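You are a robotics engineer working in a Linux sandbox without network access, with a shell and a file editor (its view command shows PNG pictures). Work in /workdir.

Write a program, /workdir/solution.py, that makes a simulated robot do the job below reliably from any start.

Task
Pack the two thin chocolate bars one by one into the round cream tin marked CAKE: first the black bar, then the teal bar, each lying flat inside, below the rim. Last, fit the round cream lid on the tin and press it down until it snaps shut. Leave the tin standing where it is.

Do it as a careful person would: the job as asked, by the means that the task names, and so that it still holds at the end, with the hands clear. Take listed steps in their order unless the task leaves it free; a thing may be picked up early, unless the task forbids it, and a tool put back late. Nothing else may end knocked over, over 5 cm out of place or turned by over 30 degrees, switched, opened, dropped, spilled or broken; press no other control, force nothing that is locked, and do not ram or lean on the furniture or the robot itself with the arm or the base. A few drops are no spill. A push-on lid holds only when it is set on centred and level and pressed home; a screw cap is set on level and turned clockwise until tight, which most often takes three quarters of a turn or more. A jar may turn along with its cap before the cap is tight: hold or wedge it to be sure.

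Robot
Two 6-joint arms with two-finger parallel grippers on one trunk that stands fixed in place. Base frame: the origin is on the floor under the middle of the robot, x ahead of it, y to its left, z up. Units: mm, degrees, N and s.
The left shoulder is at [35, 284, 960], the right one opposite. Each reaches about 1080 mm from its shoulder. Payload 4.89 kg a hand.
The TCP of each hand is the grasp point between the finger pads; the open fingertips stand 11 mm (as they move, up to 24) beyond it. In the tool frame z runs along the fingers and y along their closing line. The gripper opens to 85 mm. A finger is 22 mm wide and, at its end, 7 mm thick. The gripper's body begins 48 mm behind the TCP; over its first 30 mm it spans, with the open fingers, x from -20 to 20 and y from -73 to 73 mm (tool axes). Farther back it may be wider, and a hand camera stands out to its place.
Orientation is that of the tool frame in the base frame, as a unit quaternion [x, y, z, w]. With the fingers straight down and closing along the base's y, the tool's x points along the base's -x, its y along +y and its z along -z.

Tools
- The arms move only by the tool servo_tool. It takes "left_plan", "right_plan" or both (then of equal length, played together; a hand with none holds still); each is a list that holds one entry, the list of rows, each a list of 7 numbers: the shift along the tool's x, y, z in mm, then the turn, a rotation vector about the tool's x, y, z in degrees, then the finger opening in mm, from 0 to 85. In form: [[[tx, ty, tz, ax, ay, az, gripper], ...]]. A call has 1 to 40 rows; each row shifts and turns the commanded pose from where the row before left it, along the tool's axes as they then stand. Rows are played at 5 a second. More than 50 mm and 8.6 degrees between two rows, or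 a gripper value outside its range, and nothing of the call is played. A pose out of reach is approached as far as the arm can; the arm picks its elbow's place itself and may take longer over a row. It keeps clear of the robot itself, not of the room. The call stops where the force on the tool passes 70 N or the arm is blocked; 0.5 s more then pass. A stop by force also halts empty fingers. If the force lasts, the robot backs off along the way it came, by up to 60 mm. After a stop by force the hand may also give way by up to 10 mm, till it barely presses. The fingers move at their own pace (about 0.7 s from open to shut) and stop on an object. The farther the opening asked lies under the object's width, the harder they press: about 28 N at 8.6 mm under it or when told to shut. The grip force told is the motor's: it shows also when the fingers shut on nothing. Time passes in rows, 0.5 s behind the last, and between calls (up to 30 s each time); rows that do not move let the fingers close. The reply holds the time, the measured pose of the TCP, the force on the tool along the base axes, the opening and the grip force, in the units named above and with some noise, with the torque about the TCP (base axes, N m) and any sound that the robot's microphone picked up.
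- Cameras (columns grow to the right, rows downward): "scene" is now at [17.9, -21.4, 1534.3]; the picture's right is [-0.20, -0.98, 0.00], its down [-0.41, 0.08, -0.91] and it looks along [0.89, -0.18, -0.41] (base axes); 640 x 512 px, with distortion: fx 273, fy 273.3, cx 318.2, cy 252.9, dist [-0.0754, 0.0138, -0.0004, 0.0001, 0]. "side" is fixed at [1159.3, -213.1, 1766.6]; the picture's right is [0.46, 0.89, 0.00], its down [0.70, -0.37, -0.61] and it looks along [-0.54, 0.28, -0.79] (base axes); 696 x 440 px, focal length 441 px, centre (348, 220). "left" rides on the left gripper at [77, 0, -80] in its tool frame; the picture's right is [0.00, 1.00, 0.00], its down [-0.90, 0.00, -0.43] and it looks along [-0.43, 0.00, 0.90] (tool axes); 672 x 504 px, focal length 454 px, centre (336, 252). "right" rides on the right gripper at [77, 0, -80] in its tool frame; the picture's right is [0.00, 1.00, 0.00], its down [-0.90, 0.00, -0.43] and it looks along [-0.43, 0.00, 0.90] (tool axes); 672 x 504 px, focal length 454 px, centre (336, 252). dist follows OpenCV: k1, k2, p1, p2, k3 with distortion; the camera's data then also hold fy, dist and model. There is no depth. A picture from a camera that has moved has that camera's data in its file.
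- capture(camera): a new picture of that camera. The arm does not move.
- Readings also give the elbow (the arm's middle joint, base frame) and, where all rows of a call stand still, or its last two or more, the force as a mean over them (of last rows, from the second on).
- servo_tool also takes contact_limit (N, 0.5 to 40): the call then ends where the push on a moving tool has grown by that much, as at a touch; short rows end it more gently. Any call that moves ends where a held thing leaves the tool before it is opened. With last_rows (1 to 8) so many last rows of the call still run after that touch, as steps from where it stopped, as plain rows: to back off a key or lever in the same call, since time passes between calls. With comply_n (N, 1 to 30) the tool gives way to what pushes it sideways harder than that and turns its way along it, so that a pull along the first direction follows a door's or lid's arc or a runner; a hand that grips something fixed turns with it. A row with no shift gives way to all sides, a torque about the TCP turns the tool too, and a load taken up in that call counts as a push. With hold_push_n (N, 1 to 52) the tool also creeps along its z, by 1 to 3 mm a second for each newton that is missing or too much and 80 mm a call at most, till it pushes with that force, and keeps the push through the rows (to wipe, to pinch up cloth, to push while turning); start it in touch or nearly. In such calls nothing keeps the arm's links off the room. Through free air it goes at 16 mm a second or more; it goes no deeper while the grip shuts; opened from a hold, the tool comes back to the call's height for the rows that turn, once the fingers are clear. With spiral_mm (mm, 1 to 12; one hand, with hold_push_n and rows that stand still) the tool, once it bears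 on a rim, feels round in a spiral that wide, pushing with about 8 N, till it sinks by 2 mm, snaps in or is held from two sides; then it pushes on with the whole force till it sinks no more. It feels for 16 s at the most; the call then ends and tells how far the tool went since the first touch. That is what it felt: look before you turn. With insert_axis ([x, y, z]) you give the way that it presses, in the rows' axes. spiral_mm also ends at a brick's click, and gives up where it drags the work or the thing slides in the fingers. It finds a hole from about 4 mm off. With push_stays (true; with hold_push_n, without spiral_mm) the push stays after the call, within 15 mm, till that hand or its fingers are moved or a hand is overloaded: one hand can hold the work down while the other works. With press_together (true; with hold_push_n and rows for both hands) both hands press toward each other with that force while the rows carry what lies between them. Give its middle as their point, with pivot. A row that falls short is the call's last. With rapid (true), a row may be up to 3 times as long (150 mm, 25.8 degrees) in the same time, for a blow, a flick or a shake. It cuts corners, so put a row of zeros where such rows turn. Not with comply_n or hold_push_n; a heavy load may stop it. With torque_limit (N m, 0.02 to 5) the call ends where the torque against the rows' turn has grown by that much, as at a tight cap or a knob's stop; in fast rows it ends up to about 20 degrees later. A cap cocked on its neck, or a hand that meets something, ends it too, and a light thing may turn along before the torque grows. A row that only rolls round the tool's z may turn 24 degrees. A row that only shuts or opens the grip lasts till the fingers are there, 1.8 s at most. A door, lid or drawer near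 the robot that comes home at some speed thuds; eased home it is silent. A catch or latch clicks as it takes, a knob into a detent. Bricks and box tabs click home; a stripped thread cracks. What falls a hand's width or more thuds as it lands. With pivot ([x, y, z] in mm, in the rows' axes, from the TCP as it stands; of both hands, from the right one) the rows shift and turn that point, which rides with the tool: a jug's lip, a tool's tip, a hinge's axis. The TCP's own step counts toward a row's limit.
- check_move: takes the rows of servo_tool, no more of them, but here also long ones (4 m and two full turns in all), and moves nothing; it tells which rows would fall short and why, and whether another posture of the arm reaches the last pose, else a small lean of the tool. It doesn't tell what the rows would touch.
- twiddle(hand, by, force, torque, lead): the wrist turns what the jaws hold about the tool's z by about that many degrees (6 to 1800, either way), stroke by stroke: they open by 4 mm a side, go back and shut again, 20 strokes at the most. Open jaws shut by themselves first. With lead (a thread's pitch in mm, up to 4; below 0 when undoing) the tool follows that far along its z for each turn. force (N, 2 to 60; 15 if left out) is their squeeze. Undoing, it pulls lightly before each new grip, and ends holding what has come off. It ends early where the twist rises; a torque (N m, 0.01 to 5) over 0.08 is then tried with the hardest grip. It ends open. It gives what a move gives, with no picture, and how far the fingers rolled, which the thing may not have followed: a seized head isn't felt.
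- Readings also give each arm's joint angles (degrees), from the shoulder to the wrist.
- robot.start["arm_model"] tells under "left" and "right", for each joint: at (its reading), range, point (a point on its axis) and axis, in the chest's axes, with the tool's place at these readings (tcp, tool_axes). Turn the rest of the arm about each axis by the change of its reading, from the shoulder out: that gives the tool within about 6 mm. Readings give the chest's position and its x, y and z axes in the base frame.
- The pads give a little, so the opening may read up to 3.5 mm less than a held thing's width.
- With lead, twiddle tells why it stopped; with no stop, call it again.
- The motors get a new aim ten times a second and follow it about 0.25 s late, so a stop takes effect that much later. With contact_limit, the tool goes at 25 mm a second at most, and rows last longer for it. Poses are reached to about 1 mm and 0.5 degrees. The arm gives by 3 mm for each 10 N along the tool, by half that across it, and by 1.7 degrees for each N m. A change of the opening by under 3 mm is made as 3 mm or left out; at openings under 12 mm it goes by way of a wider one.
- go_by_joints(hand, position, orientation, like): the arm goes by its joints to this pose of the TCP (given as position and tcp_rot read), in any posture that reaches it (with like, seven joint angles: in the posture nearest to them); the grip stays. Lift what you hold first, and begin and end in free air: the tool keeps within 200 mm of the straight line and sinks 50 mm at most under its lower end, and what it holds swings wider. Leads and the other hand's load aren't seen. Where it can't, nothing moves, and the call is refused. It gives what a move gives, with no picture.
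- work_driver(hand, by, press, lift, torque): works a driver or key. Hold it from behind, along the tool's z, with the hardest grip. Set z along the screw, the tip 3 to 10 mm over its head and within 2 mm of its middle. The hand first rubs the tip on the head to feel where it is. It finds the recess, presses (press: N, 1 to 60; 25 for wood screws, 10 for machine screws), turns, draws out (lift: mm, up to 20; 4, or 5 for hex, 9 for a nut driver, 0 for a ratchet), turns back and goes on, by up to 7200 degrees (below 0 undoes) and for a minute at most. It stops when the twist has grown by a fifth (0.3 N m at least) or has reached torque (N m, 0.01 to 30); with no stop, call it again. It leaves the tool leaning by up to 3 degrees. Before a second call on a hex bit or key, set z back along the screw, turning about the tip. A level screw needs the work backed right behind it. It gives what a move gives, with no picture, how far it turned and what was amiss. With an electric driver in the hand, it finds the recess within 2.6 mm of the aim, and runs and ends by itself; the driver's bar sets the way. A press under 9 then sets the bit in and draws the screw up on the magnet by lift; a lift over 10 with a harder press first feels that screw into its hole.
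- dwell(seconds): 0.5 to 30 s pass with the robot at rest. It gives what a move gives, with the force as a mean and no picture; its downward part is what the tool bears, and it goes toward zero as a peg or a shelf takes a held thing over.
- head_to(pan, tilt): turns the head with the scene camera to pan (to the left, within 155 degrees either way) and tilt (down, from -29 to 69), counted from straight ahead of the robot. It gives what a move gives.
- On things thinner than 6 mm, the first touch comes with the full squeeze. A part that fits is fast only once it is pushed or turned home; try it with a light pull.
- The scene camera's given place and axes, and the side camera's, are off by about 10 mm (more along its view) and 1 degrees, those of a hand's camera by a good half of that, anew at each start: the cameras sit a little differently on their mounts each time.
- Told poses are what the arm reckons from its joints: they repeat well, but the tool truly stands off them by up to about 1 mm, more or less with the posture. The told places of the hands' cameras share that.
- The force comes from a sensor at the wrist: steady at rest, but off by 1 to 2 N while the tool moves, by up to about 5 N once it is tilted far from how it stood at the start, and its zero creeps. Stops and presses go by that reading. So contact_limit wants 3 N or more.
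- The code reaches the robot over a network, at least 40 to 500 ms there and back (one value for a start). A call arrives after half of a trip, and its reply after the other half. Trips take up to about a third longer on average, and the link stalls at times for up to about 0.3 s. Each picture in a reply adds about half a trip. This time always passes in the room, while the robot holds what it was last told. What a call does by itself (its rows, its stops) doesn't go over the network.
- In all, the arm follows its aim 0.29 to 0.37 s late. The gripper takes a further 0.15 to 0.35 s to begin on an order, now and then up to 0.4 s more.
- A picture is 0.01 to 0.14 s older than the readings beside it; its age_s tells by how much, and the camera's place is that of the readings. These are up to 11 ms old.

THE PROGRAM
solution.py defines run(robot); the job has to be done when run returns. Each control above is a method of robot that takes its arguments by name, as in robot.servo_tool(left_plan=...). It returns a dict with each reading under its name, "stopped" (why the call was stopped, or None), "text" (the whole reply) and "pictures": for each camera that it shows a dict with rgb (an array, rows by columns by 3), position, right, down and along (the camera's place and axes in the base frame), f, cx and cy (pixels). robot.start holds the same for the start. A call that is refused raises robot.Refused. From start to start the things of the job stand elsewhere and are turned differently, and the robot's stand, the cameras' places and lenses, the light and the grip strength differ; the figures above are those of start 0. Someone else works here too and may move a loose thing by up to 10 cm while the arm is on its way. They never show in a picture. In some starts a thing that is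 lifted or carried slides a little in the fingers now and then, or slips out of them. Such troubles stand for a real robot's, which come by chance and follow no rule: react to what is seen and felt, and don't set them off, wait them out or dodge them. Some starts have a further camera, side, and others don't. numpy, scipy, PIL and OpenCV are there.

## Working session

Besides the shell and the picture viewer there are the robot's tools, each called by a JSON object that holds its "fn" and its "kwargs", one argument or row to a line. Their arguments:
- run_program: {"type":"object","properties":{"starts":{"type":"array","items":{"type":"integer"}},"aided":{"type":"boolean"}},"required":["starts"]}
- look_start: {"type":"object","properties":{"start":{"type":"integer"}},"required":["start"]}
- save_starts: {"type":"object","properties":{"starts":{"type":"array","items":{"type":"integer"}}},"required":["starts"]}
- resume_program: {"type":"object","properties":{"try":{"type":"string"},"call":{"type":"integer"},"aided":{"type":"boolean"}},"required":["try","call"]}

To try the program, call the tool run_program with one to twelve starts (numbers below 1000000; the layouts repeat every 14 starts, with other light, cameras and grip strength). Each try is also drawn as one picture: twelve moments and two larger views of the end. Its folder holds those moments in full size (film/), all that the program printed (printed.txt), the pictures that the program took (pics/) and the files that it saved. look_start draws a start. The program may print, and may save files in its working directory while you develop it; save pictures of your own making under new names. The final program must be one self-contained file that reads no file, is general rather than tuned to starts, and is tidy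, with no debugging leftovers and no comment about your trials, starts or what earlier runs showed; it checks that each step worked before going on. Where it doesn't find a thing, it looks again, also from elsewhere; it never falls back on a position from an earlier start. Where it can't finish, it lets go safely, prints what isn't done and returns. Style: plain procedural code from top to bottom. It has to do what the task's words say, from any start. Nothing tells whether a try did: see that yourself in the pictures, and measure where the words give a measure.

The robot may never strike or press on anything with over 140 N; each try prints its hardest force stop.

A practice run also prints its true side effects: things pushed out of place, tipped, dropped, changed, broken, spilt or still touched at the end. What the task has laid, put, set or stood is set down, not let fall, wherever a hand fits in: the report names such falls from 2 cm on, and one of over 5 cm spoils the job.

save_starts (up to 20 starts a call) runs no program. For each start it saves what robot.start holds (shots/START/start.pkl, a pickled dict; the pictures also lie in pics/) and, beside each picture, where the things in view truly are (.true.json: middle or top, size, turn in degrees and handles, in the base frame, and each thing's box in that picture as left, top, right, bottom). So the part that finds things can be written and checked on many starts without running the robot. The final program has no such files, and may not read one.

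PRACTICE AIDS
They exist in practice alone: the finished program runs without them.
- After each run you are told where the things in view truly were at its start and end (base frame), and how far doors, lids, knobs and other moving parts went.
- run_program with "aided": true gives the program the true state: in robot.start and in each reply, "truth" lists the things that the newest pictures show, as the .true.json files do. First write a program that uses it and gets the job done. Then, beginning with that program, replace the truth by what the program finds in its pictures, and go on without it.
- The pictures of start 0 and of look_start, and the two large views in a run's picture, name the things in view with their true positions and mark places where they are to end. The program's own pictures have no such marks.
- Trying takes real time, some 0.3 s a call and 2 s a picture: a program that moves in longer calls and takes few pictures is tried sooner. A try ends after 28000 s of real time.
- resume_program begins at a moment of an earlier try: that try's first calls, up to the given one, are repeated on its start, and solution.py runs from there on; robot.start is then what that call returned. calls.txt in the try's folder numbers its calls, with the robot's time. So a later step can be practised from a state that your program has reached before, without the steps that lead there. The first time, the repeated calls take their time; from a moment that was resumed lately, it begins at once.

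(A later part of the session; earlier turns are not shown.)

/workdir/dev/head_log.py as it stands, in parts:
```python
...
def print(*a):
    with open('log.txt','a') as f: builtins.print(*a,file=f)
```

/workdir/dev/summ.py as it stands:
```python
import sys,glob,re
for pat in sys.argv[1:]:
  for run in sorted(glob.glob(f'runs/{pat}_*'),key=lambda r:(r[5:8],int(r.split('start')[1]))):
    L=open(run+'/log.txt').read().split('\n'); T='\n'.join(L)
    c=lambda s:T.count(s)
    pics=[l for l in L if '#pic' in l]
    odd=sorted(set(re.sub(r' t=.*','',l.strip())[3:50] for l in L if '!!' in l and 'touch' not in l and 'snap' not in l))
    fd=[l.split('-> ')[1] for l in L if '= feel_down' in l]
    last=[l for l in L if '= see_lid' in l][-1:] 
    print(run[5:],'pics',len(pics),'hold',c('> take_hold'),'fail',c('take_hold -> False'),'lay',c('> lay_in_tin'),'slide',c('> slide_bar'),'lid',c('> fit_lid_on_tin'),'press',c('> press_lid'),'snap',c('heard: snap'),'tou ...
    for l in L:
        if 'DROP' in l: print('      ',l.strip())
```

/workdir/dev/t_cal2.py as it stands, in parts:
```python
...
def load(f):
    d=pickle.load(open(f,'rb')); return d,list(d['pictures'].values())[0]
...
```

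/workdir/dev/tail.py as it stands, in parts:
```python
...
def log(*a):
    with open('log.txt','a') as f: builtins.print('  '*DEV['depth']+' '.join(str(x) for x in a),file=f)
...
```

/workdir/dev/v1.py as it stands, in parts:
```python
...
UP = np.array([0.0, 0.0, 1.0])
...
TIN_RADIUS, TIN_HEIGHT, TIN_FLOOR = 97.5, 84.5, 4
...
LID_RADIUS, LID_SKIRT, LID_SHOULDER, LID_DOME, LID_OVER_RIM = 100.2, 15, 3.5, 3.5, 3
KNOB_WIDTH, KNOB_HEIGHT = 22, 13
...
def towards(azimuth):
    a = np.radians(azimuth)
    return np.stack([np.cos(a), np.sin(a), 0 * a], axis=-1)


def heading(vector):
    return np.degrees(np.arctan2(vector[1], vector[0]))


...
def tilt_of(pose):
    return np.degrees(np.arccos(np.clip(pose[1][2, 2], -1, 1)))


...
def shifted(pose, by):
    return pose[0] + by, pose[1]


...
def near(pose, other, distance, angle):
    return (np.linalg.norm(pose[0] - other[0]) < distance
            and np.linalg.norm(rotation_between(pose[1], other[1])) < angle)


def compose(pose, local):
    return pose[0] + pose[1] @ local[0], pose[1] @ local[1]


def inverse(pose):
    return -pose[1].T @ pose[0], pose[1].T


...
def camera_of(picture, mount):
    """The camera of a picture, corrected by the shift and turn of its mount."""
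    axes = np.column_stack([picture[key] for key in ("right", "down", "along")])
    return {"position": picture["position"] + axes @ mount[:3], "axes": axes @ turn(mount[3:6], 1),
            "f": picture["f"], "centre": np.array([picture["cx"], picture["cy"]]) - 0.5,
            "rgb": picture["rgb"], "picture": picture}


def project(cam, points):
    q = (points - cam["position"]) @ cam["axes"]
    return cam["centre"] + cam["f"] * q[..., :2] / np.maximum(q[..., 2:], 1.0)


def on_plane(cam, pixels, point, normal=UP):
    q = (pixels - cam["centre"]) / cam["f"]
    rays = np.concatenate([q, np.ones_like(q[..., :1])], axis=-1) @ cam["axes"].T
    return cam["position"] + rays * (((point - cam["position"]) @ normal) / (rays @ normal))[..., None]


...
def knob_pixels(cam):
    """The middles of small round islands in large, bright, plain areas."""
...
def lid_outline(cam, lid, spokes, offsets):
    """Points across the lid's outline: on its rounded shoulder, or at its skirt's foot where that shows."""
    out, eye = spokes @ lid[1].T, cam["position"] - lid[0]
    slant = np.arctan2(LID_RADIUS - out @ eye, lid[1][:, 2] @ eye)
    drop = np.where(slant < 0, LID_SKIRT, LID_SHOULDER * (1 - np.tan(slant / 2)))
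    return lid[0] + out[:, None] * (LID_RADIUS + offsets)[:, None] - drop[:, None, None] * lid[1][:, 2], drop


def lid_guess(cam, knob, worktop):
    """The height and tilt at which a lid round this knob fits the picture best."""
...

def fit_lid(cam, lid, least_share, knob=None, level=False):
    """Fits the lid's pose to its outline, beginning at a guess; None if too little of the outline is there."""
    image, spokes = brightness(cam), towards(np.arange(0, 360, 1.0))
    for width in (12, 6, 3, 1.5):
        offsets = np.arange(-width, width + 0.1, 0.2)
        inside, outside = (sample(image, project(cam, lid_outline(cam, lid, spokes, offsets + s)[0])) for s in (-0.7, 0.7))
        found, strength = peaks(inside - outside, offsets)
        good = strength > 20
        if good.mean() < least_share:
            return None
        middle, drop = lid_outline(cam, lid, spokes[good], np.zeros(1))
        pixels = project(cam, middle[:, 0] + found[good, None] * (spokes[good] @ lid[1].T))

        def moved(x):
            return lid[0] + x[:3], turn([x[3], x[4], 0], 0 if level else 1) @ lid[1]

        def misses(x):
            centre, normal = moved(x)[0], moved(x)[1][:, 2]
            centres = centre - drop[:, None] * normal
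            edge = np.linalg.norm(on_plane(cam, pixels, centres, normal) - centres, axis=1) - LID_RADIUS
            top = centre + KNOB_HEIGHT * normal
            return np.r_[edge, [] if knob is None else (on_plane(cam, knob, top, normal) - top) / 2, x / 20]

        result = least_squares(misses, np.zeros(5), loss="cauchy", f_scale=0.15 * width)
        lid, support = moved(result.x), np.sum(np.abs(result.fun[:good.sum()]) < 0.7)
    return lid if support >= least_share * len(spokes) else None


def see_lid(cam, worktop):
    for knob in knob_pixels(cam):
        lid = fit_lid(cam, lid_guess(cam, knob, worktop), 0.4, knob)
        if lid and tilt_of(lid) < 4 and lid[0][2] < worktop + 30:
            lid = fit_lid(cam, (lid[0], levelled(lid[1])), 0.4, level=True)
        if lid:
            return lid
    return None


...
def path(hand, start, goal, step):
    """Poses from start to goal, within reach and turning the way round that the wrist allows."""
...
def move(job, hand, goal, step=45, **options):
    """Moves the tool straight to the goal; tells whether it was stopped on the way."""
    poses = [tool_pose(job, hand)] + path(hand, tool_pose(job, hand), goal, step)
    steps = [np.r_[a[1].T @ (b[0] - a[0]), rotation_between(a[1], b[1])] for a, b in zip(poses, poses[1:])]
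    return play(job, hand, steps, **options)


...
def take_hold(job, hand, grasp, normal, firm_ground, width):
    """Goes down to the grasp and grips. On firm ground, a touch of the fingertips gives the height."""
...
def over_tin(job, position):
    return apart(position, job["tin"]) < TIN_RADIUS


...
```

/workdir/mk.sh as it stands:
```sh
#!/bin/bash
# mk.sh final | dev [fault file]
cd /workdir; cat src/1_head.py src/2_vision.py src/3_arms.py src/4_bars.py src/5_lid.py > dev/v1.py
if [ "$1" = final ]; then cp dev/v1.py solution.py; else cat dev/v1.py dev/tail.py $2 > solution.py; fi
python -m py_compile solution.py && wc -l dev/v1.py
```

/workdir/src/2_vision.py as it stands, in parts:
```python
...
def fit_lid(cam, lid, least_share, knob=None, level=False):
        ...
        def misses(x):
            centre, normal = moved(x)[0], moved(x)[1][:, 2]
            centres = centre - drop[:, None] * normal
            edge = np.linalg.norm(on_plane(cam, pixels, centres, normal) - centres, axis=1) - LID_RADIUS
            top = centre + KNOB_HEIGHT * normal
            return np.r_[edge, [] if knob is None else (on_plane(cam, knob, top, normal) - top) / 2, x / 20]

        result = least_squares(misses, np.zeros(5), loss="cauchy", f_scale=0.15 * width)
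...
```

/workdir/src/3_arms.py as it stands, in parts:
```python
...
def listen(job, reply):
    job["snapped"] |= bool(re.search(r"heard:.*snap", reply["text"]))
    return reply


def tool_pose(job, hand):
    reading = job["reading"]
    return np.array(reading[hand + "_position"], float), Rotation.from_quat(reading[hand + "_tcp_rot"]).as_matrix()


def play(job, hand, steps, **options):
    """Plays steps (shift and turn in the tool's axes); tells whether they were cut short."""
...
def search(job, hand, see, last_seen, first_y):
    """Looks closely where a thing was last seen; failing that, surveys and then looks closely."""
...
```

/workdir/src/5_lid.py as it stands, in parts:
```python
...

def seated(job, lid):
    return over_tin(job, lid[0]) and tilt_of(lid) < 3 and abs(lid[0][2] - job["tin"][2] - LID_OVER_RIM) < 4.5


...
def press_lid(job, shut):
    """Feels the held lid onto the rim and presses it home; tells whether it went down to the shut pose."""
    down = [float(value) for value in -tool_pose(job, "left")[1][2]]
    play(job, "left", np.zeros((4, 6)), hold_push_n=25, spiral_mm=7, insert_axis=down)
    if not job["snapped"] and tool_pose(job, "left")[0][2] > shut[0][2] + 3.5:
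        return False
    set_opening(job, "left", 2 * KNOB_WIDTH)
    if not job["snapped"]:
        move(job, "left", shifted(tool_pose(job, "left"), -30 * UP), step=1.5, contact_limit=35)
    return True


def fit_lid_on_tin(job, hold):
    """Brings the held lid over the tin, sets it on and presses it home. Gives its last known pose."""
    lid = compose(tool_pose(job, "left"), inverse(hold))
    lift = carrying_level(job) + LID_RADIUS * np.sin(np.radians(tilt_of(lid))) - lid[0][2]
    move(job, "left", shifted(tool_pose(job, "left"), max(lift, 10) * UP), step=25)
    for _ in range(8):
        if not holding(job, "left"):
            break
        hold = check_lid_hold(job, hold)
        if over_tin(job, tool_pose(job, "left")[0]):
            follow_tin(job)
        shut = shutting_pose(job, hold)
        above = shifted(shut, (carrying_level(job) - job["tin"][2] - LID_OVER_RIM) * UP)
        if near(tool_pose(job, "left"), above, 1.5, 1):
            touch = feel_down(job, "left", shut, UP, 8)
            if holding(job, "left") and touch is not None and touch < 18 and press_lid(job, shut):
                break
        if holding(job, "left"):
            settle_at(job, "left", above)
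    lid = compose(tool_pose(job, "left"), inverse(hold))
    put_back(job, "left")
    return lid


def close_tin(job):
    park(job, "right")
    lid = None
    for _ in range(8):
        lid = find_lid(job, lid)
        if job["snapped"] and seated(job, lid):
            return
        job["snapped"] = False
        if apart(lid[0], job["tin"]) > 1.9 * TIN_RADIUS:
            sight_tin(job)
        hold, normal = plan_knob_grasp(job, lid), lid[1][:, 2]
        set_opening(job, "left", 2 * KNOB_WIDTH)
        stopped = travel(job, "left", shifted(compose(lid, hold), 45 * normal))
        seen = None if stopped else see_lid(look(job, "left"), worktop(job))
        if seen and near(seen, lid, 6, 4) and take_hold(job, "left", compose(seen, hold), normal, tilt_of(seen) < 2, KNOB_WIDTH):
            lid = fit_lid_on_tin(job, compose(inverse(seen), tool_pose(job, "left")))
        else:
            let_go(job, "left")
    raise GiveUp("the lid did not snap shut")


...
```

```bash
cd /workdir; python dev/summ.py 009 011 | cut -c1-260
```

```text
009_start0 pics 35 hold 3 fail 0 lay 2 slide 0 lid 1 press 1 snap 1 touch -4.06 0.39 -3.76 0.48 -4.89 2.21 end  967.8 0.5>t []
009_start1 pics 46 hold 3 fail 0 lay 2 slide 0 lid 1 press 1 snap 1 touch -3.69 0.30 -3.39 1.73 -4.71 1.53 end  967.5 1.4>t []
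009_start2 pics 37 hold 3 fail 0 lay 2 slide 0 lid 1 press 1 snap 1 touch -3.20 0.68 -2.90 0.31 None 6.84 end  968.6 0.3>t []
009_start5 pics 41 hold 4 fail 0 lay 3 slide 0 lid 1 press 1 snap 1 touch -3.48 0.29 -3.28 -3.38 0.32 -3.14 1.85 end  966.6 1.2>t ['stopped in row 6 (right hand): the held thing l']
009_start7 pics 38 hold 3 fail 0 lay 2 slide 0 lid 1 press 1 snap 1 touch -3.64 0.43 -3.64 -0.62 -4.95 2.49 end  968.5 0.7>t []
009_start9 pics 39 hold 3 fail 0 lay 2 slide 0 lid 1 press 1 snap 1 touch -4.31 0.05 -4.31 0.19 -5.79 1.47 end  968.1 0.6>t []
009_start12 pics 43 hold 5 fail 0 lay 2 slide 0 lid 3 press 1 snap 1 touch -3.75 -0.14 -3.55 0.30 -2.30 -2.60 -2.30 -0.48 end  965.1 1.5>t ['stopped in row 5 (left hand): the held thing le']
009_start13 pics 40 hold 3 fail 0 lay 2 slide 0 lid 1 press 2 snap 1 touch -3.82 -0.24 -3.52 0.04 -3.69 6.77 0.36 end  966.2 0.3>t []
009_start14 pics 43 hold 3 fail 0 lay 2 slide 0 lid 1 press 1 snap 1 touch -4.16 -0.54 -3.96 -0.86 -3.96 12.28 -0.42 end  966.2 1.4>t []
009_start16 pics 40 hold 4 fail 0 lay 3 slide 0 lid 1 press 1 snap 1 touch -3.84 0.18 -3.44 51.21 None -0.42 None 3.67 end  968.9 0.2>t ['stopped in row 2 (right hand): the held thing l']
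009_start19 pics 35 hold 3 fail 0 lay 2 slide 0 lid 1 press 1 snap 1 touch -3.75 -0.45 -3.45 -0.25 None 3.44 end  968.2 0.9>t []
009_start23 pics 43 hold 4 fail 0 lay 3 slide 0 lid 1 press 2 snap 1 touch -3.37 -0.23 -3.47 -3.57 0.30 -4.76 1.97 0.47 end  968.1 0.7>t ['heard: thud', 'stopped in row 7 (right hand): the held thing l']
011_start0 pics 43 hold 5 fail 0 lay 4 slide 0 lid 1 press 1 snap 1 touch -4.44 None -0.20 -4.04 None 0.27 -4.30 1.06 end  967.6 1.2>t ['stopped in row 4 (left hand): it sank and bears']
       DROP black d=91 [choc rel [  5. -91.] z972 y150 t0] [lid rel [ 31. 224.] z897 y-90 t0]
       DROP teal d=91 [choc rel [-3.  0.] z891 y-171 t0] [choc rel [-2. -2.] z903 y-93 t2] [lid rel [ 31. 224.] z897 y-90 t0]
011_start1 pics 47 hold 6 fail 0 lay 5 slide 0 lid 1 press 1 snap 1 touch -3.52 -3.62 0.15 -3.52 None None -0.18 -4.96 1.30 end  967.9 0.9>t ['heard: thud', 'stopped in row 1 (right hand): the held thing l', 'stopped in row 4 (left hand): it sank and bears']
       DROP black d=129 [choc rel [ -66. -183.] z887 y104 t0]
       DROP teal d=159 [choc rel [-1. -0.] z891 y120 t0] [choc rel [  15. -165.] z926 y-78 t32]
011_start2 pics 61 hold 8 fail 0 lay 5 slide 1 lid 3 press 1 snap 1 touch -4.02 -3.82 None 0.36 -4.02 -0.05 -4.02 0.26 -3.84 -4.11 -4.26 1.24 end  967.6 0.4>t ['heard: thud', 'stopped in row 4 (left hand): it sank and bears', 'stopped in row 4 (left hand): the
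       DROP black d=98 [choc rel [ -41. -165.] z887 y9 t0] [lid rel [-29. 240.] z897 y-90 t0]
       DROP teal d=143 [choc rel [1. 1.] z891 y14 t0] [choc rel [ -38. -138.] z887 y179 t0] [lid rel [-30. 240.] z897 y-90 t0]
011_start3 pics 74 hold 11 fail 0 lay 4 slide 0 lid 7 press 7 snap 8 touch -2.86 -2.96 0.36 -2.56 None -0.12 -3.87 0.28 -3.84 0.35 -4.13 -0.24 -4.16 -0.04 -3.96 0.83 -4.01 1.46 -3.92 1.51 end  966.2 1.1>t ['heard: pop', 'stopped in row 4 (left hand): it sank a
       DROP black d=109 [choc rel [  56. -170.] z887 y107 t0] [lid rel [ 37. 240.] z897 y-90 t0]
       DROP teal d=72 [choc rel [1. 1.] z891 y107 t0] [choc rel [-2.  3.] z903 y-87 t2] [lid rel [ 37. 240.] z897 y-90 t0]
011_start4 pics 43 hold 5 fail 0 lay 4 slide 0 lid 1 press 1 snap 1 touch -4.06 -3.96 0.43 -3.96 None -0.68 -5.33 1.52 end  968.1 0.2>t ['stopped in row 4 (left hand): it sank and bears']
       DROP black d=103 [choc rel [ -43. -195.] z887 y103 t0] [lid rel [ -4. 229.] z897 y-90 t0]
       DROP teal d=39 [choc rel [-0.  1.] z891 y111 t0] [choc rel [-3. -2.] z903 y-125 t2] [lid rel [ -4. 230.] z897 y-90 t0]
011_start6 pics 56 hold 7 fail 0 lay 6 slide 2 lid 1 press 1 snap 1 touch -2.21 2.25 -2.11 -2.31 -0.61 -2.21 -2.31 1.75 -2.21 0.41 -2.86 3.03 end  965.6 1.2>t ['heard: thud', 'stopped in row 4 (left hand): it sank and bears', 'stopped in row 5 (right hand): th
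       DROP black d=53 [choc rel [  22. -167.] z887 y-173 t0] [lid rel [ 20. 251.] z897 y-90 t0]
       DROP teal d=167 [choc rel [-1. -2.] z891 y-159 t0] [choc rel [  11. -165.] z887 y-7 t0] [lid rel [ 20. 250.] z897 y-90 t0]
011_start7 pics 43 hold 5 fail 0 lay 4 slide 1 lid 1 press 1 snap 1 touch -3.92 0.64 -3.72 -0.36 -3.72 None -0.10 -4.37 1.53 end  967.5 0.5>t ['stopped in row 4 (left hand): it sank and bears']
       DROP black d=155 [choc rel [  -9. -150.] z887 y19 t0] [lid rel [-30. 240.] z897 y-90 t0]
       DROP teal d=91 [choc rel [1. 0.] z891 y35 t0] [choc rel [ -1. -89.] z971 y37 t1] [lid rel [-30. 240.] z897 y-90 t0]
011_start8 pics 42 hold 5 fail 0 lay 4 slide 0 lid 1 press 1 snap 1 touch -4.36 None -0.26 -4.46 -4.46 -0.49 -4.61 1.37 end  967.5 0.3>t ['stopped in row 4 (left hand): it sank and bears']
       DROP black d=94 [choc rel [2. 3.] z891 y65 t0] [lid rel [-29. 239.] z897 y-90 t0]
       DROP teal d=141 [choc rel [1. 1.] z891 y65 t0] [choc rel [ -39. -174.] z887 y-62 t0] [lid rel [-30. 239.] z897 y-90 t0]
011_start9 pics 42 hold 5 fail 0 lay 4 slide 0 lid 1 press 1 snap 1 touch -3.26 None 0.68 -3.16 -3.26 -0.62 -5.08 0.66 end  966.8 0.9>t ['stopped in row 4 (left hand): it sank and bears']
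       DROP black d=60 [choc rel [ -6. -57.] z970 y-173 t9] [lid rel [-25. 241.] z897 y-90 t0]
       DROP teal d=182 [choc rel [-2. -1.] z891 y-173 t0] [choc rel [ -29. -178.] z887 y86 t0] [lid rel [-25. 241.] z897 y-90 t0]
011_start10 pics 45 hold 1 fail 0 lay 1 slide 0 lid 0 press 0 snap 0 touch -3.37 end  []
       DROP black d=47 [choc rel [ 1. 11.] z890 y177 t178] [lid rel [ 22. 273.] z897 y-90 t0]
```

```bash
cd /workdir; for r in runs/009_* runs/011_*; do echo -n "$r "; grep '#pic' $r/log.txt | tail -1 | cut -c1-220 | sed 's/ *#pic [0-9]* [a-z]* //'; done; cat runs/011_start3/printed.txt
```

```text
runs/009_start0 [choc [808.0, 116.0, 891.0] y-175 t0] [choc [809.0, 115.0, 903.0] y-106 t2] [bisc [809.0, 116.0, 922.0] y86 t0] [lid [809.0, 116.0, 968.0] y-90 t0]
runs/009_start1 [choc [752.0, 12.0, 891.0] y107 t0] [choc [752.0, 12.0, 903.0] y-66 t1] [bisc [753.0, 11.0, 922.0] y0 t0] [lid [753.0, 11.0, 968.0] y-90 t0]
runs/009_start12 [choc [774.0, 145.0, 891.0] y-98 t0] [choc [775.0, 146.0, 903.0] y-6 t2] [bisc [774.0, 145.0, 922.0] y92 t0] [lid [774.0, 145.0, 968.0] y-86 t0]
runs/009_start13 [choc [795.0, 122.0, 891.0] y-8 t0] [choc [795.0, 121.0, 903.0] y-106 t1] [bisc [795.0, 122.0, 922.0] y-86 t0] [lid [795.0, 122.0, 968.0] y-90 t0]
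runs/009_start14 [choc [808.0, 115.0, 891.0] y-175 t0] [choc [809.0, 114.0, 903.0] y-113 t1] [bisc [808.0, 116.0, 922.0] y86 t0] [lid [808.0, 116.0, 968.0] y-90 t0]
runs/009_start16 [choc [822.0, 151.0, 891.0] y42 t0] [choc [820.0, 150.0, 903.0] y-162 t2] [bisc [821.0, 151.0, 922.0] y-90 t0] [lid [821.0, 151.0, 968.0] y-90 t0]
runs/009_start19 [choc [829.0, 108.0, 891.0] y-166 t0] [choc [829.0, 108.0, 903.0] y-161 t1] [bisc [830.0, 108.0, 922.0] y1 t0] [lid [830.0, 108.0, 968.0] y-90 t0]
runs/009_start2 [choc [822.0, 153.0, 891.0] y42 t0] [choc [821.0, 151.0, 903.0] y-166 t2] [bisc [821.0, 152.0, 922.0] y-90 t0] [lid [821.0, 152.0, 968.0] y-88 t0]
runs/009_start23 [choc [815.0, 49.0, 891.0] y-172 t0] [choc [814.0, 51.0, 903.0] y93 t1] [bisc [815.0, 49.0, 922.0] y80 t0] [lid [815.0, 49.0, 968.0] y-90 t0]
runs/009_start5 [choc [829.0, 109.0, 891.0] y-165 t0] [choc [828.0, 109.0, 903.0] y-164 t1] [bisc [829.0, 109.0, 922.0] y1 t0] [lid [829.0, 109.0, 968.0] y-91 t0]
runs/009_start7 [choc [822.0, 151.0, 891.0] y43 t0] [choc [822.0, 151.0, 903.0] y22 t2] [bisc [821.0, 150.0, 922.0] y-90 t0] [lid [821.0, 150.0, 968.0] y-90 t0]
runs/009_start9 [choc [814.0, 49.0, 891.0] y86 t0] [choc [814.0, 49.0, 903.0] y90 t1] [bisc [814.0, 49.0, 922.0] y80 t0] [lid [814.0, 49.0, 968.0] y-90 t0]
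runs/011_start0 [choc [806.0, 116.0, 891.0] y-171 t0] [choc [809.0, 115.0, 903.0] y-109 t2] [bisc [809.0, 116.0, 922.0] y86 t0] [lid [809.0, 116.0, 968.0] y-90 t0]
runs/011_start1 [choc [752.0, 13.0, 891.0] y120 t0] [choc [753.0, 11.0, 903.0] y-66 t1] [bisc [752.0, 12.0, 922.0] y0 t0] [lid [752.0, 12.0, 968.0] y-90 t0]
runs/011_start10 [choc [769.0, 78.0, 890.0] y177 t178] [choc [742.0, -307.0, 887.0] y-48 t0] [bisc [768.0, 67.0, 922.0] y100 t0] [lid [790.0, 340.0, 897.0] y-90 t0]
runs/011_start2 [choc [820.0, 152.0, 891.0] y14 t0] [choc [818.0, 152.0, 903.0] y-169 t2] [bisc [819.0, 151.0, 922.0] y-90 t0] [lid [819.0, 151.0, 968.0] y-88 t0]
runs/011_start3 [choc [746.0, 100.0, 891.0] y107 t0] [choc [746.0, 97.0, 903.0] y-86 t2] [bisc [745.0, 98.0, 922.0] y17 t0] [lid [745.0, 98.0, 968.0] y-90 t0]
runs/011_start4 [choc [744.0, 112.0, 891.0] y111 t0] [choc [743.0, 111.0, 903.0] y-125 t2] [bisc [744.0, 111.0, 922.0] y88 t0] [lid [744.0, 111.0, 968.0] y-90 t0]
runs/011_start6 [choc [718.0, 139.0, 891.0] y-159 t0] [choc [719.0, 140.0, 903.0] y13 t1] [bisc [719.0, 139.0, 922.0] y-8 t0] [lid [719.0, 139.0, 968.0] y-90 t0]
runs/011_start7 [choc [820.0, 149.0, 891.0] y35 t0] [choc [820.0, 149.0, 903.0] y45 t1] [bisc [819.0, 149.0, 922.0] y-90 t0] [lid [819.0, 149.0, 968.0] y-90 t0]
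runs/011_start8 [choc [821.0, 102.0, 891.0] y65 t0] [choc [820.0, 99.0, 903.0] y-118 t1] [bisc [820.0, 101.0, 922.0] y-90 t0] [lid [820.0, 101.0, 968.0] y-90 t0]
runs/011_start9 [choc [813.0, 49.0, 891.0] y-173 t0] [choc [814.0, 50.0, 903.0] y86 t1] [bisc [814.0, 50.0, 922.0] y80 t0] [lid [814.0, 50.0, 968.0] y-90 t0]
Both bars lie in the tin, and the lid has snapped shut.
```

```bash
cd /workdir; cat dev/pk2png.py dev/mont.py; python - <<'E'
import pickle,sys
sys.path.insert(0,'dev')
from v1 import *
from PIL import Image
ims=[]
for n in (46,47):
    d=pickle.load(open(f'runs/011_start3/snap_{n:03d}.pkl','rb'))
    p=list(d['pictures'].values())[0]
    cam=camera_of(p,d['mount']['left'])
    lid=see_lid(cam,d['tin'][2]-TIN_HEIGHT)
    im=p['rgb'].copy()
    sp=towards(np.arange(0,360,6.0))
    for q in project(cam,lid_outline(cam,lid,sp,np.zeros(1))[0][:,0]): cv2.circle(im,(int(round(q[0])),int(round(q[1]))),1,(255,0,0),-1)
    for k in knob_pixels(cam): cv2.circle(im,(int(k[0]),int(k[1])),2,(0,255,0),-1)
    q=project(cam,lid[0]+KNOB_HEIGHT*lid[1][:,2]); cv2.circle(im,(int(q[0]),int(q[1])),2,(0,0,255),-1)
    ims.append(im); print(lid[0],tilt_of(lid),heading(lid[1][:,2]), cam['position'])
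    print([t for t in d['truth'] if t['name']=='lid'])
Image.fromarray(np.hstack(ims)).save('/tmp/a.png')
E
```

```text
import sys,pickle,numpy as np
from PIL import Image
out,cols=sys.argv[1],int(sys.argv[2]); ims=[]
for f in sys.argv[3:]:
    d=pickle.load(open(f,'rb')); ims.append(list(d['pictures'].values())[0]['rgb'])
h,w=504,672
rows=(len(ims)+cols-1)//cols
M=np.zeros((rows*h,cols*w,3),np.uint8)
for i,m in enumerate(ims): M[i//cols*h:i//cols*h+m.shape[0],i%cols*w:i%cols*w+m.shape[1]]=m[:h,:w]
Image.fromarray(M).save(out)
import sys,pickle,cv2,numpy as np,os
out=sys.argv[1]; cols=int(sys.argv[2]); ims=[]
for f in sys.argv[3:]:
    if f.endswith('pkl'):
        d=pickle.load(open(f,'rb')); im=list(d['pictures'].values())[0]['rgb'][:,:,::-1].copy()
    else: im=cv2.imread(f)
    c=np.zeros((512,696,3),np.uint8); im=im[:512,:696]; c[:im.shape[0],:im.shape[1]]=im
    cv2.putText(c,os.path.basename(f),(5,15),0,.5,(0,255,255),1); ims.append(c)
while len(ims)%cols: ims.append(ims[0]*0)
cv2.imwrite(out,np.vstack([np.hstack(ims[i:i+cols]) for i in range(0,len(ims),cols)]))
[754.53184894  97.83823982 965.26206124] 3.293781598987806 -21.82356873703266 [ 756.91258281   94.27527219 1207.97567397]
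[{'name': 'lid', 'centre': [751.0, 99.0, 967.0], 'size': [202.0, 202.0, 34.0], 'yaw': -90.0, 'tilt': 0, 'foot_top_z': [950.0, 984.0], 'handles': [[751.0, 99.0, 980.0]]}]
[752.70825982  98.30177087 965.68936161] 0.38439336632971566 -18.295090004314766 [ 685.36533178  131.56069532 1132.64247587]
[{'name': 'lid', 'centre': [751.0, 99.0, 967.0], 'size': [202.0, 202.0, 34.0], 'yaw': -90.0, 'tilt': 0, 'foot_top_z': [950.0, 984.0], 'handles': [[751.0, 99.0, 980.0]]}]
```

View /tmp/a.png

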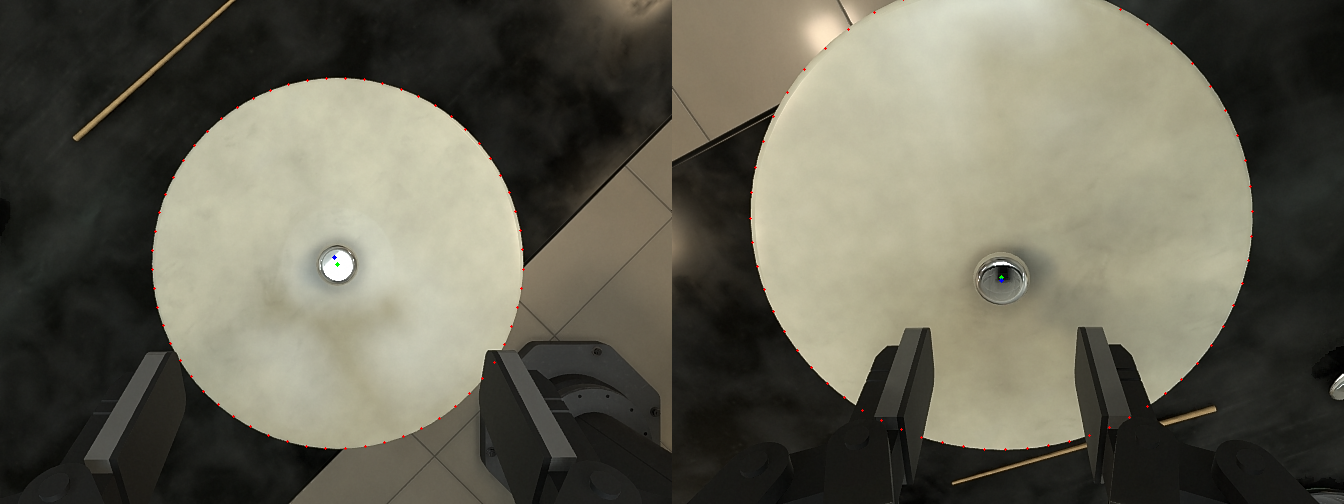

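```bash
cd /workdir; cat > dev/t_lid2.py <<'E'
import sys,glob,pickle,time,re; sys.path.insert(0,'dev')
import v1
from v1 import *
from multiprocessing import Pool
np.set_printoptions(precision=2,suppress=True,linewidth=200)
src=open('dev/v1.py').read()
def variant(rep,div):
    s=src[src.index('def fit_lid(cam'):src.index('def see_lid(')].replace("(on_plane(cam, knob, top, normal) - top) / 2",f"np.tile(on_plane(cam, knob, top, normal) - top,{rep}) / {div}")
    g=dict(vars(v1)); exec(s,g); return g['fit_lid']
V={k:variant(*k) for k in [(1,2),(25,10),(100,10),(400,10)]}
items=[]
for run in sorted(glob.glob('runs/009_*')+glob.glob('runs/011_*')):
    L=open(run+'/log.txt').read().split('\n')
    for a,b in zip(L,L[1:]):
        if '#pic' in a and '= see_lid' in b and 'None' not in b:
            items.append(run+'/snap_%03d.pkl'%int(a.split()[1]))
def work(f):
    d=pickle.load(open(f,'rb')); cam=camera_of(d['pictures']['left'],d['mount']['left'])
    T=[t for t in d['truth'] if t['name']=='lid'][0]
    k=knob_pixels(cam)
    for knob in k:
        g=lid_guess(cam,knob,d['tin'][2]-TIN_HEIGHT)
        r=[fn(cam,g,0.4,knob) for fn in V.values()]
        if r[0]: break
    e=cam['position']-T['centre']
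    kind=('tin' if T['centre'][2]>930 else 'top')+('_axis' if np.hypot(*e[:2])<40 else '_hover' if e[2]<190 else '_other')
    return kind,[np.r_[l[0]-T['centre'],tilt_of(l)-T['tilt']] if l else np.full(4,np.nan) for l in r]
R=Pool(8).map(work,items)
for kind in sorted(set(k for k,_ in R)):
    v=np.array([r for k,r in R if k==kind]); print(kind,len(v))
    for i,k in enumerate(V): print('   ',k,'nan',np.isnan(v[:,i,0]).sum(),'mean',np.nanmean(v[:,i],0),'std',np.nanstd(v[:,i],0),'maxtilt',np.nanmax(v[:,i,3]).round(1))
E
nproc; time python dev/t_lid2.py
```

```text
2
tin_axis 27
    (1, 2) nan 0 mean [ 0.89 -0.03 -0.92  1.35] std [1.7  0.76 1.03 1.12] maxtilt 3.5
    (25, 10) nan 0 mean [ 0.24  0.16 -0.92  0.56] std [0.74 0.63 1.03 0.21] maxtilt 0.9
    (100, 10) nan 0 mean [ 0.34  0.18 -0.93  0.43] std [0.7  0.61 1.03 0.12] maxtilt 0.7
    (400, 10) nan 0 mean [ 0.36  0.19 -0.93  0.41] std [0.7  0.61 1.03 0.12] maxtilt 0.7
tin_hover 6
    (1, 2) nan 0 mean [ 1.63 -0.33 -1.51  0.39] std [0.19 0.26 0.11 0.02] maxtilt 0.4
    (25, 10) nan 0 mean [ 1.59 -0.33 -1.52  0.36] std [0.19 0.26 0.11 0.02] maxtilt 0.4
    (100, 10) nan 0 mean [ 1.49 -0.28 -1.57  0.26] std [0.18 0.26 0.12 0.01] maxtilt 0.3
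    (400, 10) nan 0 mean [ 0.91  0.02 -1.69  0.26] std [0.33 0.39 0.15 0.31] maxtilt 0.7
top_axis 25
    (1, 2) nan 0 mean [ 0.57  0.06 -0.88  0.88] std [0.93 0.71 1.12 0.52] maxtilt 2.1
    (25, 10) nan 0 mean [ 0.62  0.13 -0.89  0.75] std [0.92 0.62 1.11 0.44] maxtilt 1.6
    (100, 10) nan 0 mean [ 0.66  0.14 -0.89  0.68] std [0.9  0.59 1.11 0.52] maxtilt 1.9
    (400, 10) nan 0 mean [ 0.67  0.15 -0.88  0.68] std [0.9  0.58 1.11 0.55] maxtilt 2.1
top_hover 25
    (1, 2) nan 0 mean [ 1.05 -0.35 -0.8   0.3 ] std [0.77 0.75 1.05 0.15] maxtilt 0.7
    (25, 10) nan 0 mean [ 1.   -0.32 -0.81  0.26] std [0.77 0.74 1.05 0.15] maxtilt 0.6
    (100, 10) nan 0 mean [ 0.83 -0.19 -0.88  0.16] std [0.77 0.72 1.05 0.1 ] maxtilt 0.5
    (400, 10) nan 0 mean [-0.54  1.17 -0.99  1.11] std [0.87 0.81 1.06 0.16] maxtilt 1.4
top_other 21
    (1, 2) nan 0 mean [ 0.13  0.05 -0.58  0.37] std [1.06 0.75 1.17 0.17] maxtilt 0.8
    (25, 10) nan 0 mean [ 0.12  0.07 -0.6   0.37] std [1.06 0.76 1.17 0.18] maxtilt 0.8
    (100, 10) nan 0 mean [ 0.12  0.12 -0.62  0.45] std [1.06 0.77 1.2  0.19] maxtilt 0.9
    (400, 10) nan 0 mean [ 0.01  0.42 -0.7   1.15] std [1.1  0.93 1.44 0.75] maxtilt 3.9
real	0m8.724s
user	0m16.861s
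sys	0m0.167s
```

```bash
cd /workdir; python - <<'E'
import re
def sub(f,a,b):
    s=open(f).read(); assert s.count(a)==1,(f,a,s.count(a)); open(f,'w').write(s.replace(a,b))
sub('src/2_vision.py','''            return np.r_[edge, [] if knob is None else (on_plane(cam, knob, top, normal) - top) / 2, x / 20]
''','''            beside_knob = [] if knob is None else on_plane(cam, knob, top, normal) - top
            return np.r_[edge, np.repeat(beside_knob, 60) / 10, x / 20]
''')
sub('src/3_arms.py','''    job["snapped"] |= bool(re.search(r"heard:.*snap", reply["text"]))
    return reply
''','''    """Keeps track of the lid's sounds: it snaps as it shuts and pops as it comes off."""
    sounds = re.findall(r"snap|pop", " ".join(re.findall(r"heard:.*", reply["text"])))
    if sounds:
        job["snapped"] = sounds[-1] == "snap"
    return reply
''')
sub('src/5_lid.py','''    down = [float(value) for value in -tool_pose(job, "left")[1][2]]
    play(job, "left", np.zeros((4, 6)), hold_push_n=25, spiral_mm=7, insert_axis=down)
''','''    if not job["snapped"]:
        down = [float(value) for value in -tool_pose(job, "left")[1][2]]
        play(job, "left", np.zeros((4, 6)), hold_push_n=25, spiral_mm=7, insert_axis=down)
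''')
E
grep -h "heard" runs/*/log.txt | sed 's/ t=.*//; s/^ *//' | sort | uniq -c
```

```text
      7 !! heard: pop
     34 !! heard: snap
      4 !! heard: thud
      7 >> heard: snap
      1 >> heard: thud
      1 RES True [ 0.4 -0.8  0. ] [([809.0, 118.0, 922.0], 0), ([809.0, 118.0, 968.0], 0)] ["left joints allow a turn about the tool's z of: [160.0, -180.0]", 'the left tool went since the first touch: [0.1, -0.3, -0.8]', 'heard: snap', 'stopped in row 4 (left hand): it sank and bears again, or is held from two sides; the commanded pose is now the measured one']
      1 RES True [ 0.7 -0.1 -0.1] [([818.0, 150.0, 922.0], 0), ([818.0, 150.0, 968.0], 0)] ["left joints allow a turn about the tool's z of: [160.0, -180.0]", 'the left tool went since the first touch: [0.1, 0.0, -1.1]', 'heard: snap', 'stopped in row 4 (left hand): it sank and bears again, or is held from two sides; the commanded pose is now the measured one']
      1 RES True [-1.  -3.5 -1.8] [([756.0, 12.0, 922.0], 0), ([756.0, 12.0, 968.0], 0)] ["left joints allow a turn about the tool's z of: [160.0, -180.0]", 'the left tool went since the first touch: [-1.2, -3.4, -8.8]', 'heard: snap', 'stopped in row 4 (left hand): it sank and bears again, or is held from two sides; the commanded pose is now the measured one']
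      1 RES True [-1.2  0.6 -1.4] [([813.0, 150.0, 922.0], 0), ([813.0, 150.0, 968.0], 0)] ["left joints allow a turn about the tool's z of: [160.0, -180.0]", 'the left tool went since the first touch: [-0.6, 1.5, -9.4]', 'heard: snap', 'stopped in row 4 (left hand): it sank and bears again, or is held from two sides; the commanded pose is now the measured one']
```

```bash
cd /workdir; python - <<'E'
def sub(f,a,b):
    s=open(f).read(); assert s.count(a)==1,(f,a,s.count(a)); open(f,'w').write(s.replace(a,b))
sub('src/5_lid.py','''    if not job["snapped"]:
        move(job, "left", shifted(tool_pose(job, "left"), -30 * UP), step=1.5, contact_limit=35)
''','''    move(job, "left", shifted(tool_pose(job, "left"), -30 * UP), step=1.5, contact_limit=30)
''')
sub('src/5_lid.py','''        if job["snapped"] and seated(job, lid):
            return
        job["snapped"] = False
''','''        if is_shut(job, lid):
            return
''')
sub('src/5_lid.py','''def seated(job, lid):
    return over_tin(job, lid[0]) and tilt_of(lid) < 3 and abs(lid[0][2] - job["tin"][2] - LID_OVER_RIM) < 4.5
''','''def is_shut(job, lid):
    """Whether the lid was heard to snap and is seen to sit level on the rim."""
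    height = lid[0][2] - job["tin"][2] - LID_OVER_RIM
    return job["snapped"] and over_tin(job, lid[0]) and tilt_of(lid) < 3 and abs(height) < 4.5
''')
sub('src/5_lid.py','''        if seen and near(seen, lid, 6, 4) and take_hold(''','''        if seen and is_shut(job, seen):
            return
        if seen and near(seen, lid, 6, 4) and take_hold(''')
sub('src/5_lid.py','''    lid = compose(tool_pose(job, "left"), inverse(hold))
    lift =''','''    job["snapped"] = False
    lid = compose(tool_pose(job, "left"), inverse(hold))
    lift =''')
E
sed "s/^DROP=.*/DROP={'black':None,'teal':None,'lid':(10,200)}/" dev/f_drop.py > dev/f_liddrop.py; ./mk.sh dev dev/f_liddrop.py
```

```text
1030 dev/v1.py
```

{"fn": "run_program", "kwargs": {
  "starts": [0,1,2,3,4,5,6,7,8,9],
  "aided": true
}}

```text
start 0: the program ran to its end; ended at 344 s after 141 calls; force stops 0; side effects: none; picture: runs/012_start0/film.png
truly, at the start (base frame, mm): chocolate bar middle [820.0, -95.0, 887.0], turned 113.0 degrees; cake box top [809.0, 116.0, 884.0], turned 86.0 degrees; chocolate bar middle [754.0, -289.0, 887.0], turned -98.0 degrees; biscuit tin middle [809.0, 116.0, 922.0], turned 86.0 degrees
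truly, at the end (base frame, mm): chocolate bar middle [808.0, 116.0, 891.0], turned -174.0 degrees; cake box top [809.0, 116.0, 884.0], turned 86.0 degrees; chocolate bar middle [808.0, 115.0, 903.0], turned -114.0 degrees; biscuit tin middle [809.0, 116.0, 922.0], turned 86.0 degrees
truly, parts that move: baking cupboard drawer slides from 0 (shut) to 475 (open) mm: 0 at the start, 0 to 0 on the way, 0 at the end; crockery cupboard door turns from 0 (shut) to 108 (open) degrees: 0 at the start, 0 to 0 on the way, 0 at the end
Both bars lie in the tin, and the lid has snapped shut.

start 1: the program ran to its end; ended at 335 s after 140 calls; force stops 0; side effects: none; picture: runs/012_start1/film.png
truly, at the start (base frame, mm): chocolate bar middle [680.0, -207.0, 887.0], turned 91.0 degrees; cake box top [753.0, 11.0, 884.0], turned 0.0 degrees; chocolate bar middle [780.0, -300.0, 887.0], turned -90.0 degrees; biscuit tin middle [753.0, 11.0, 922.0], turned 0.0 degrees
truly, at the end (base frame, mm): chocolate bar middle [752.0, 13.0, 891.0], turned 107.0 degrees; cake box top [752.0, 12.0, 884.0], turned 0.0 degrees; chocolate bar middle [753.0, 11.0, 903.0], turned -66.0 degrees; biscuit tin middle [752.0, 12.0, 922.0], turned 0.0 degrees
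truly, parts that move: baking cupboard drawer slides from 0 (shut) to 475 (open) mm: 0 at the start, 0 to 0 on the way, 0 at the end; oven door turns from 0 (shut) to 88 (open) degrees: -0 at the start, -0 to -0 on the way, -0 at the end; crockery cupboard door turns from 0 (shut) to 108 (open) degrees: 0 at the start, 0 to 0 on the way, 0 at the end
Both bars lie in the tin, and the lid has snapped shut.

start 2: the program ran to its end; ended at 364 s after 156 calls; force stops 0; side effects: none; picture: runs/012_start2/film.png
truly, at the start (base frame, mm): chocolate bar middle [742.0, -40.0, 887.0], turned 34.0 degrees; cake box top [820.0, 150.0, 884.0], turned -90.0 degrees; chocolate bar middle [721.0, -208.0, 887.0], turned 162.0 degrees; biscuit tin middle [820.0, 150.0, 922.0], turned -90.0 degrees
truly, at the end (base frame, mm): chocolate bar middle [820.0, 151.0, 891.0], turned 46.0 degrees; cake box top [820.0, 150.0, 884.0], turned -90.0 degrees; chocolate bar middle [818.0, 150.0, 903.0], turned -166.0 degrees; biscuit tin middle [820.0, 150.0, 922.0], turned -90.0 degrees; oven glove middle [757.0, -519.0, 894.0], turned -86.0 degrees
truly, parts that move: baking cupboard drawer slides from 0 (shut) to 475 (open) mm: 0 at the start, 0 to 0 on the way, 0 at the end; crockery cupboard door turns from 0 (shut) to 108 (open) degrees: 0 at the start, 0 to 0 on the way, 0 at the end
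Both bars lie in the tin, and the lid has snapped shut.

start 3: the program ran to its end; ended at 351 s after 140 calls; force stops 0; side effects: none; picture: runs/012_start3/film.png
truly, at the start (base frame, mm): chocolate bar middle [742.0, -121.0, 887.0], turned 91.0 degrees; cake box top [753.0, 100.0, 884.0], turned 17.0 degrees; chocolate bar middle [780.0, -300.0, 887.0], turned -90.0 degrees; biscuit tin middle [753.0, 100.0, 922.0], turned 17.0 degrees; lid middle [790.0, 340.0, 897.0], turned -90.0 degrees
truly, at the end (base frame, mm): chocolate bar middle [753.0, 101.0, 891.0], turned 99.0 degrees; cake box top [752.0, 100.0, 884.0], turned 17.0 degrees; chocolate bar middle [753.0, 99.0, 903.0], turned -74.0 degrees; biscuit tin middle [752.0, 100.0, 922.0], turned 17.0 degrees
truly, parts that move: baking cupboard drawer slides from 0 (shut) to 475 (open) mm: 0 at the start, 0 to 0 on the way, 0 at the end; oven door turns from 0 (shut) to 88 (open) degrees: -0 at the start, -0 to -0 on the way, -0 at the end; crockery cupboard door turns from 0 (shut) to 108 (open) degrees: 0 at the start, 0 to 0 on the way, 0 at the end
Both bars lie in the tin, and the lid has snapped shut.

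start 4: the program ran to its end; ended at 339 s after 143 calls; force stops 0; side effects: none; picture: runs/012_start4/film.png
truly, at the start (base frame, mm): chocolate bar middle [701.0, -116.0, 887.0], turned 102.0 degrees; cake box top [744.0, 110.0, 884.0], turned 88.0 degrees; chocolate bar middle [763.0, -317.0, 887.0], turned -145.0 degrees; biscuit tin middle [744.0, 110.0, 922.0], turned 88.0 degrees
truly, at the end (base frame, mm): chocolate bar middle [744.0, 112.0, 891.0], turned 110.0 degrees; cake box top [744.0, 111.0, 884.0], turned 88.0 degrees; chocolate bar middle [744.0, 109.0, 903.0], turned -114.0 degrees; biscuit tin middle [744.0, 111.0, 922.0], turned 88.0 degrees; oven glove middle [707.0, -569.0, 894.0], turned -86.0 degrees
truly, parts that move: baking cupboard drawer slides from 0 (shut) to 475 (open) mm: 0 at the start, 0 to 0 on the way, 0 at the end; oven door turns from 0 (shut) to 88 (open) degrees: -0 at the start, -0 to -0 on the way, -0 at the end; crockery cupboard door turns from 0 (shut) to 108 (open) degrees: 0 at the start, 0 to 0 on the way, 0 at the end
Both bars lie in the tin, and the lid has snapped shut.

start 5: the program ran to its end; ended at 509 s after 223 calls; force stops 0; side effects: none; picture: runs/012_start5/film.png
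truly, at the start (base frame, mm): chocolate bar middle [853.0, -94.0, 887.0], turned 146.0 degrees; cake box top [829.0, 109.0, 884.0], turned 1.0 degrees; chocolate bar middle [827.0, -290.0, 887.0], turned 178.0 degrees; biscuit tin middle [829.0, 109.0, 922.0], turned 1.0 degrees
truly, at the end (base frame, mm): chocolate bar middle [828.0, 108.0, 891.0], turned -169.0 degrees; cake box top [828.0, 108.0, 884.0], turned 1.0 degrees; chocolate bar middle [828.0, 108.0, 903.0], turned -170.0 degrees; biscuit tin middle [828.0, 108.0, 922.0], turned 1.0 degrees
truly, parts that move: baking cupboard drawer slides from 0 (shut) to 475 (open) mm: 0 at the start, 0 to 0 on the way, 0 at the end; oven door turns from 0 (shut) to 88 (open) degrees: -0 at the start, -0 to -0 on the way, -0 at the end; crockery cupboard door turns from 0 (shut) to 108 (open) degrees: 0 at the start, 0 to 0 on the way, 0 at the end
Both bars lie in the tin, and the lid has snapped shut.

start 6: the program ran to its end; ended at 376 s after 172 calls; force stops 0; side effects: none; picture: runs/012_start6/film.png
truly, at the start (base frame, mm): chocolate bar middle [684.0, -103.0, 887.0], turned -178.0 degrees; cake box top [720.0, 139.0, 884.0], turned -8.0 degrees; chocolate bar middle [747.0, -249.0, 887.0], turned -21.0 degrees; biscuit tin middle [720.0, 139.0, 922.0], turned -8.0 degrees; lid middle [740.0, 390.0, 897.0], turned -90.0 degrees
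truly, at the end (base frame, mm): chocolate bar middle [719.0, 139.0, 891.0], turned -162.0 degrees; cake box top [720.0, 139.0, 884.0], turned -8.0 degrees; chocolate bar middle [721.0, 141.0, 903.0], turned 2.0 degrees; biscuit tin middle [720.0, 139.0, 922.0], turned -8.0 degrees; oven glove middle [707.0, -519.0, 894.0], turned -86.0 degrees
truly, parts that move: baking cupboard drawer slides from 0 (shut) to 475 (open) mm: 0 at the start, 0 to 0 on the way, 0 at the end; oven door turns from 0 (shut) to 88 (open) degrees: -0 at the start, -0 to -0 on the way, -0 at the end; crockery cupboard door turns from 0 (shut) to 108 (open) degrees: 0 at the start, 0 to 0 on the way, 0 at the end
Both bars lie in the tin, and the lid has snapped shut.

start 7: the program ran to its end; ended at 277 s after 135 calls; force stops 0; side effects: none; picture: runs/012_start7/film.png
truly, at the start (base frame, mm): chocolate bar middle [800.0, -71.0, 887.0], turned 35.0 degrees; cake box top [820.0, 150.0, 884.0], turned -90.0 degrees; chocolate bar middle [813.0, -246.0, 887.0], turned 5.0 degrees; biscuit tin middle [820.0, 150.0, 922.0], turned -90.0 degrees
truly, at the end (base frame, mm): chocolate bar middle [821.0, 152.0, 891.0], turned 43.0 degrees; cake box top [820.0, 150.0, 884.0], turned -90.0 degrees; chocolate bar middle [822.0, 151.0, 903.0], turned 38.0 degrees; biscuit tin middle [820.0, 150.0, 922.0], turned -90.0 degrees; oven glove middle [756.0, -519.0, 894.0], turned -86.0 degrees
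truly, parts that move: baking cupboard drawer slides from 0 (shut) to 475 (open) mm: 0 at the start, 0 to 0 on the way, 0 at the end; oven door turns from 0 (shut) to 88 (open) degrees: -0 at the start, -0 to -0 on the way, -0 at the end; crockery cupboard door turns from 0 (shut) to 108 (open) degrees: 0 at the start, 0 to 0 on the way, 0 at the end
Both bars lie in the tin, and the lid has snapped shut.

start 8: the program ran to its end; ended at 383 s after 177 calls; force stops 0; side effects: none; picture: runs/012_start8/film.png
truly, at the start (base frame, mm): chocolate bar middle [730.0, -95.0, 887.0], turned 42.0 degrees; cake box top [820.0, 100.0, 884.0], turned -90.0 degrees; chocolate bar middle [746.0, -278.0, 887.0], turned 6.0 degrees; biscuit tin middle [820.0, 100.0, 922.0], turned -90.0 degrees; lid middle [790.0, 340.0, 897.0], turned -90.0 degrees
truly, at the end (base frame, mm): chocolate bar middle [821.0, 101.0, 891.0], turned 58.0 degrees; cake box top [820.0, 100.0, 884.0], turned -90.0 degrees; chocolate bar middle [819.0, 99.0, 903.0], turned -114.0 degrees; biscuit tin middle [820.0, 100.0, 922.0], turned -90.0 degrees
truly, parts that move: baking cupboard drawer slides from 0 (shut) to 475 (open) mm: 0 at the start, 0 to 0 on the way, 0 at the end; oven door turns from 0 (shut) to 88 (open) degrees: -0 at the start, -0 to -0 on the way, -0 at the end; crockery cupboard door turns from 0 (shut) to 108 (open) degrees: 0 at the start, 0 to 0 on the way, 0 at the end
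Stopped, because the lid did not snap shut. Not done: shut the lid.

start 9: the program ran to its end; ended at 285 s after 136 calls; force stops 0; side effects: none; picture: runs/012_start9/film.png
truly, at the start (base frame, mm): chocolate bar middle [794.0, -182.0, 887.0], turned 180.0 degrees; cake box top [814.0, 49.0, 884.0], turned 80.0 degrees; chocolate bar middle [741.0, -367.0, 887.0], turned 82.0 degrees; biscuit tin middle [814.0, 49.0, 922.0], turned 80.0 degrees
truly, at the end (base frame, mm): chocolate bar middle [813.0, 50.0, 891.0], turned -172.0 degrees; cake box top [814.0, 49.0, 884.0], turned 80.0 degrees; chocolate bar middle [815.0, 50.0, 903.0], turned 90.0 degrees; biscuit tin middle [814.0, 49.0, 922.0], turned 80.0 degrees
truly, parts that move: baking cupboard drawer slides from 0 (shut) to 475 (open) mm: 0 at the start, 0 to 0 on the way, 0 at the end; oven door turns from 0 (shut) to 88 (open) degrees: -0 at the start, -0 to -0 on the way, -0 at the end; crockery cupboard door turns from 0 (shut) to 108 (open) degrees: 0 at the start, 0 to 0 on the way, 0 at the end
Both bars lie in the tin, and the lid has snapped shut.
```

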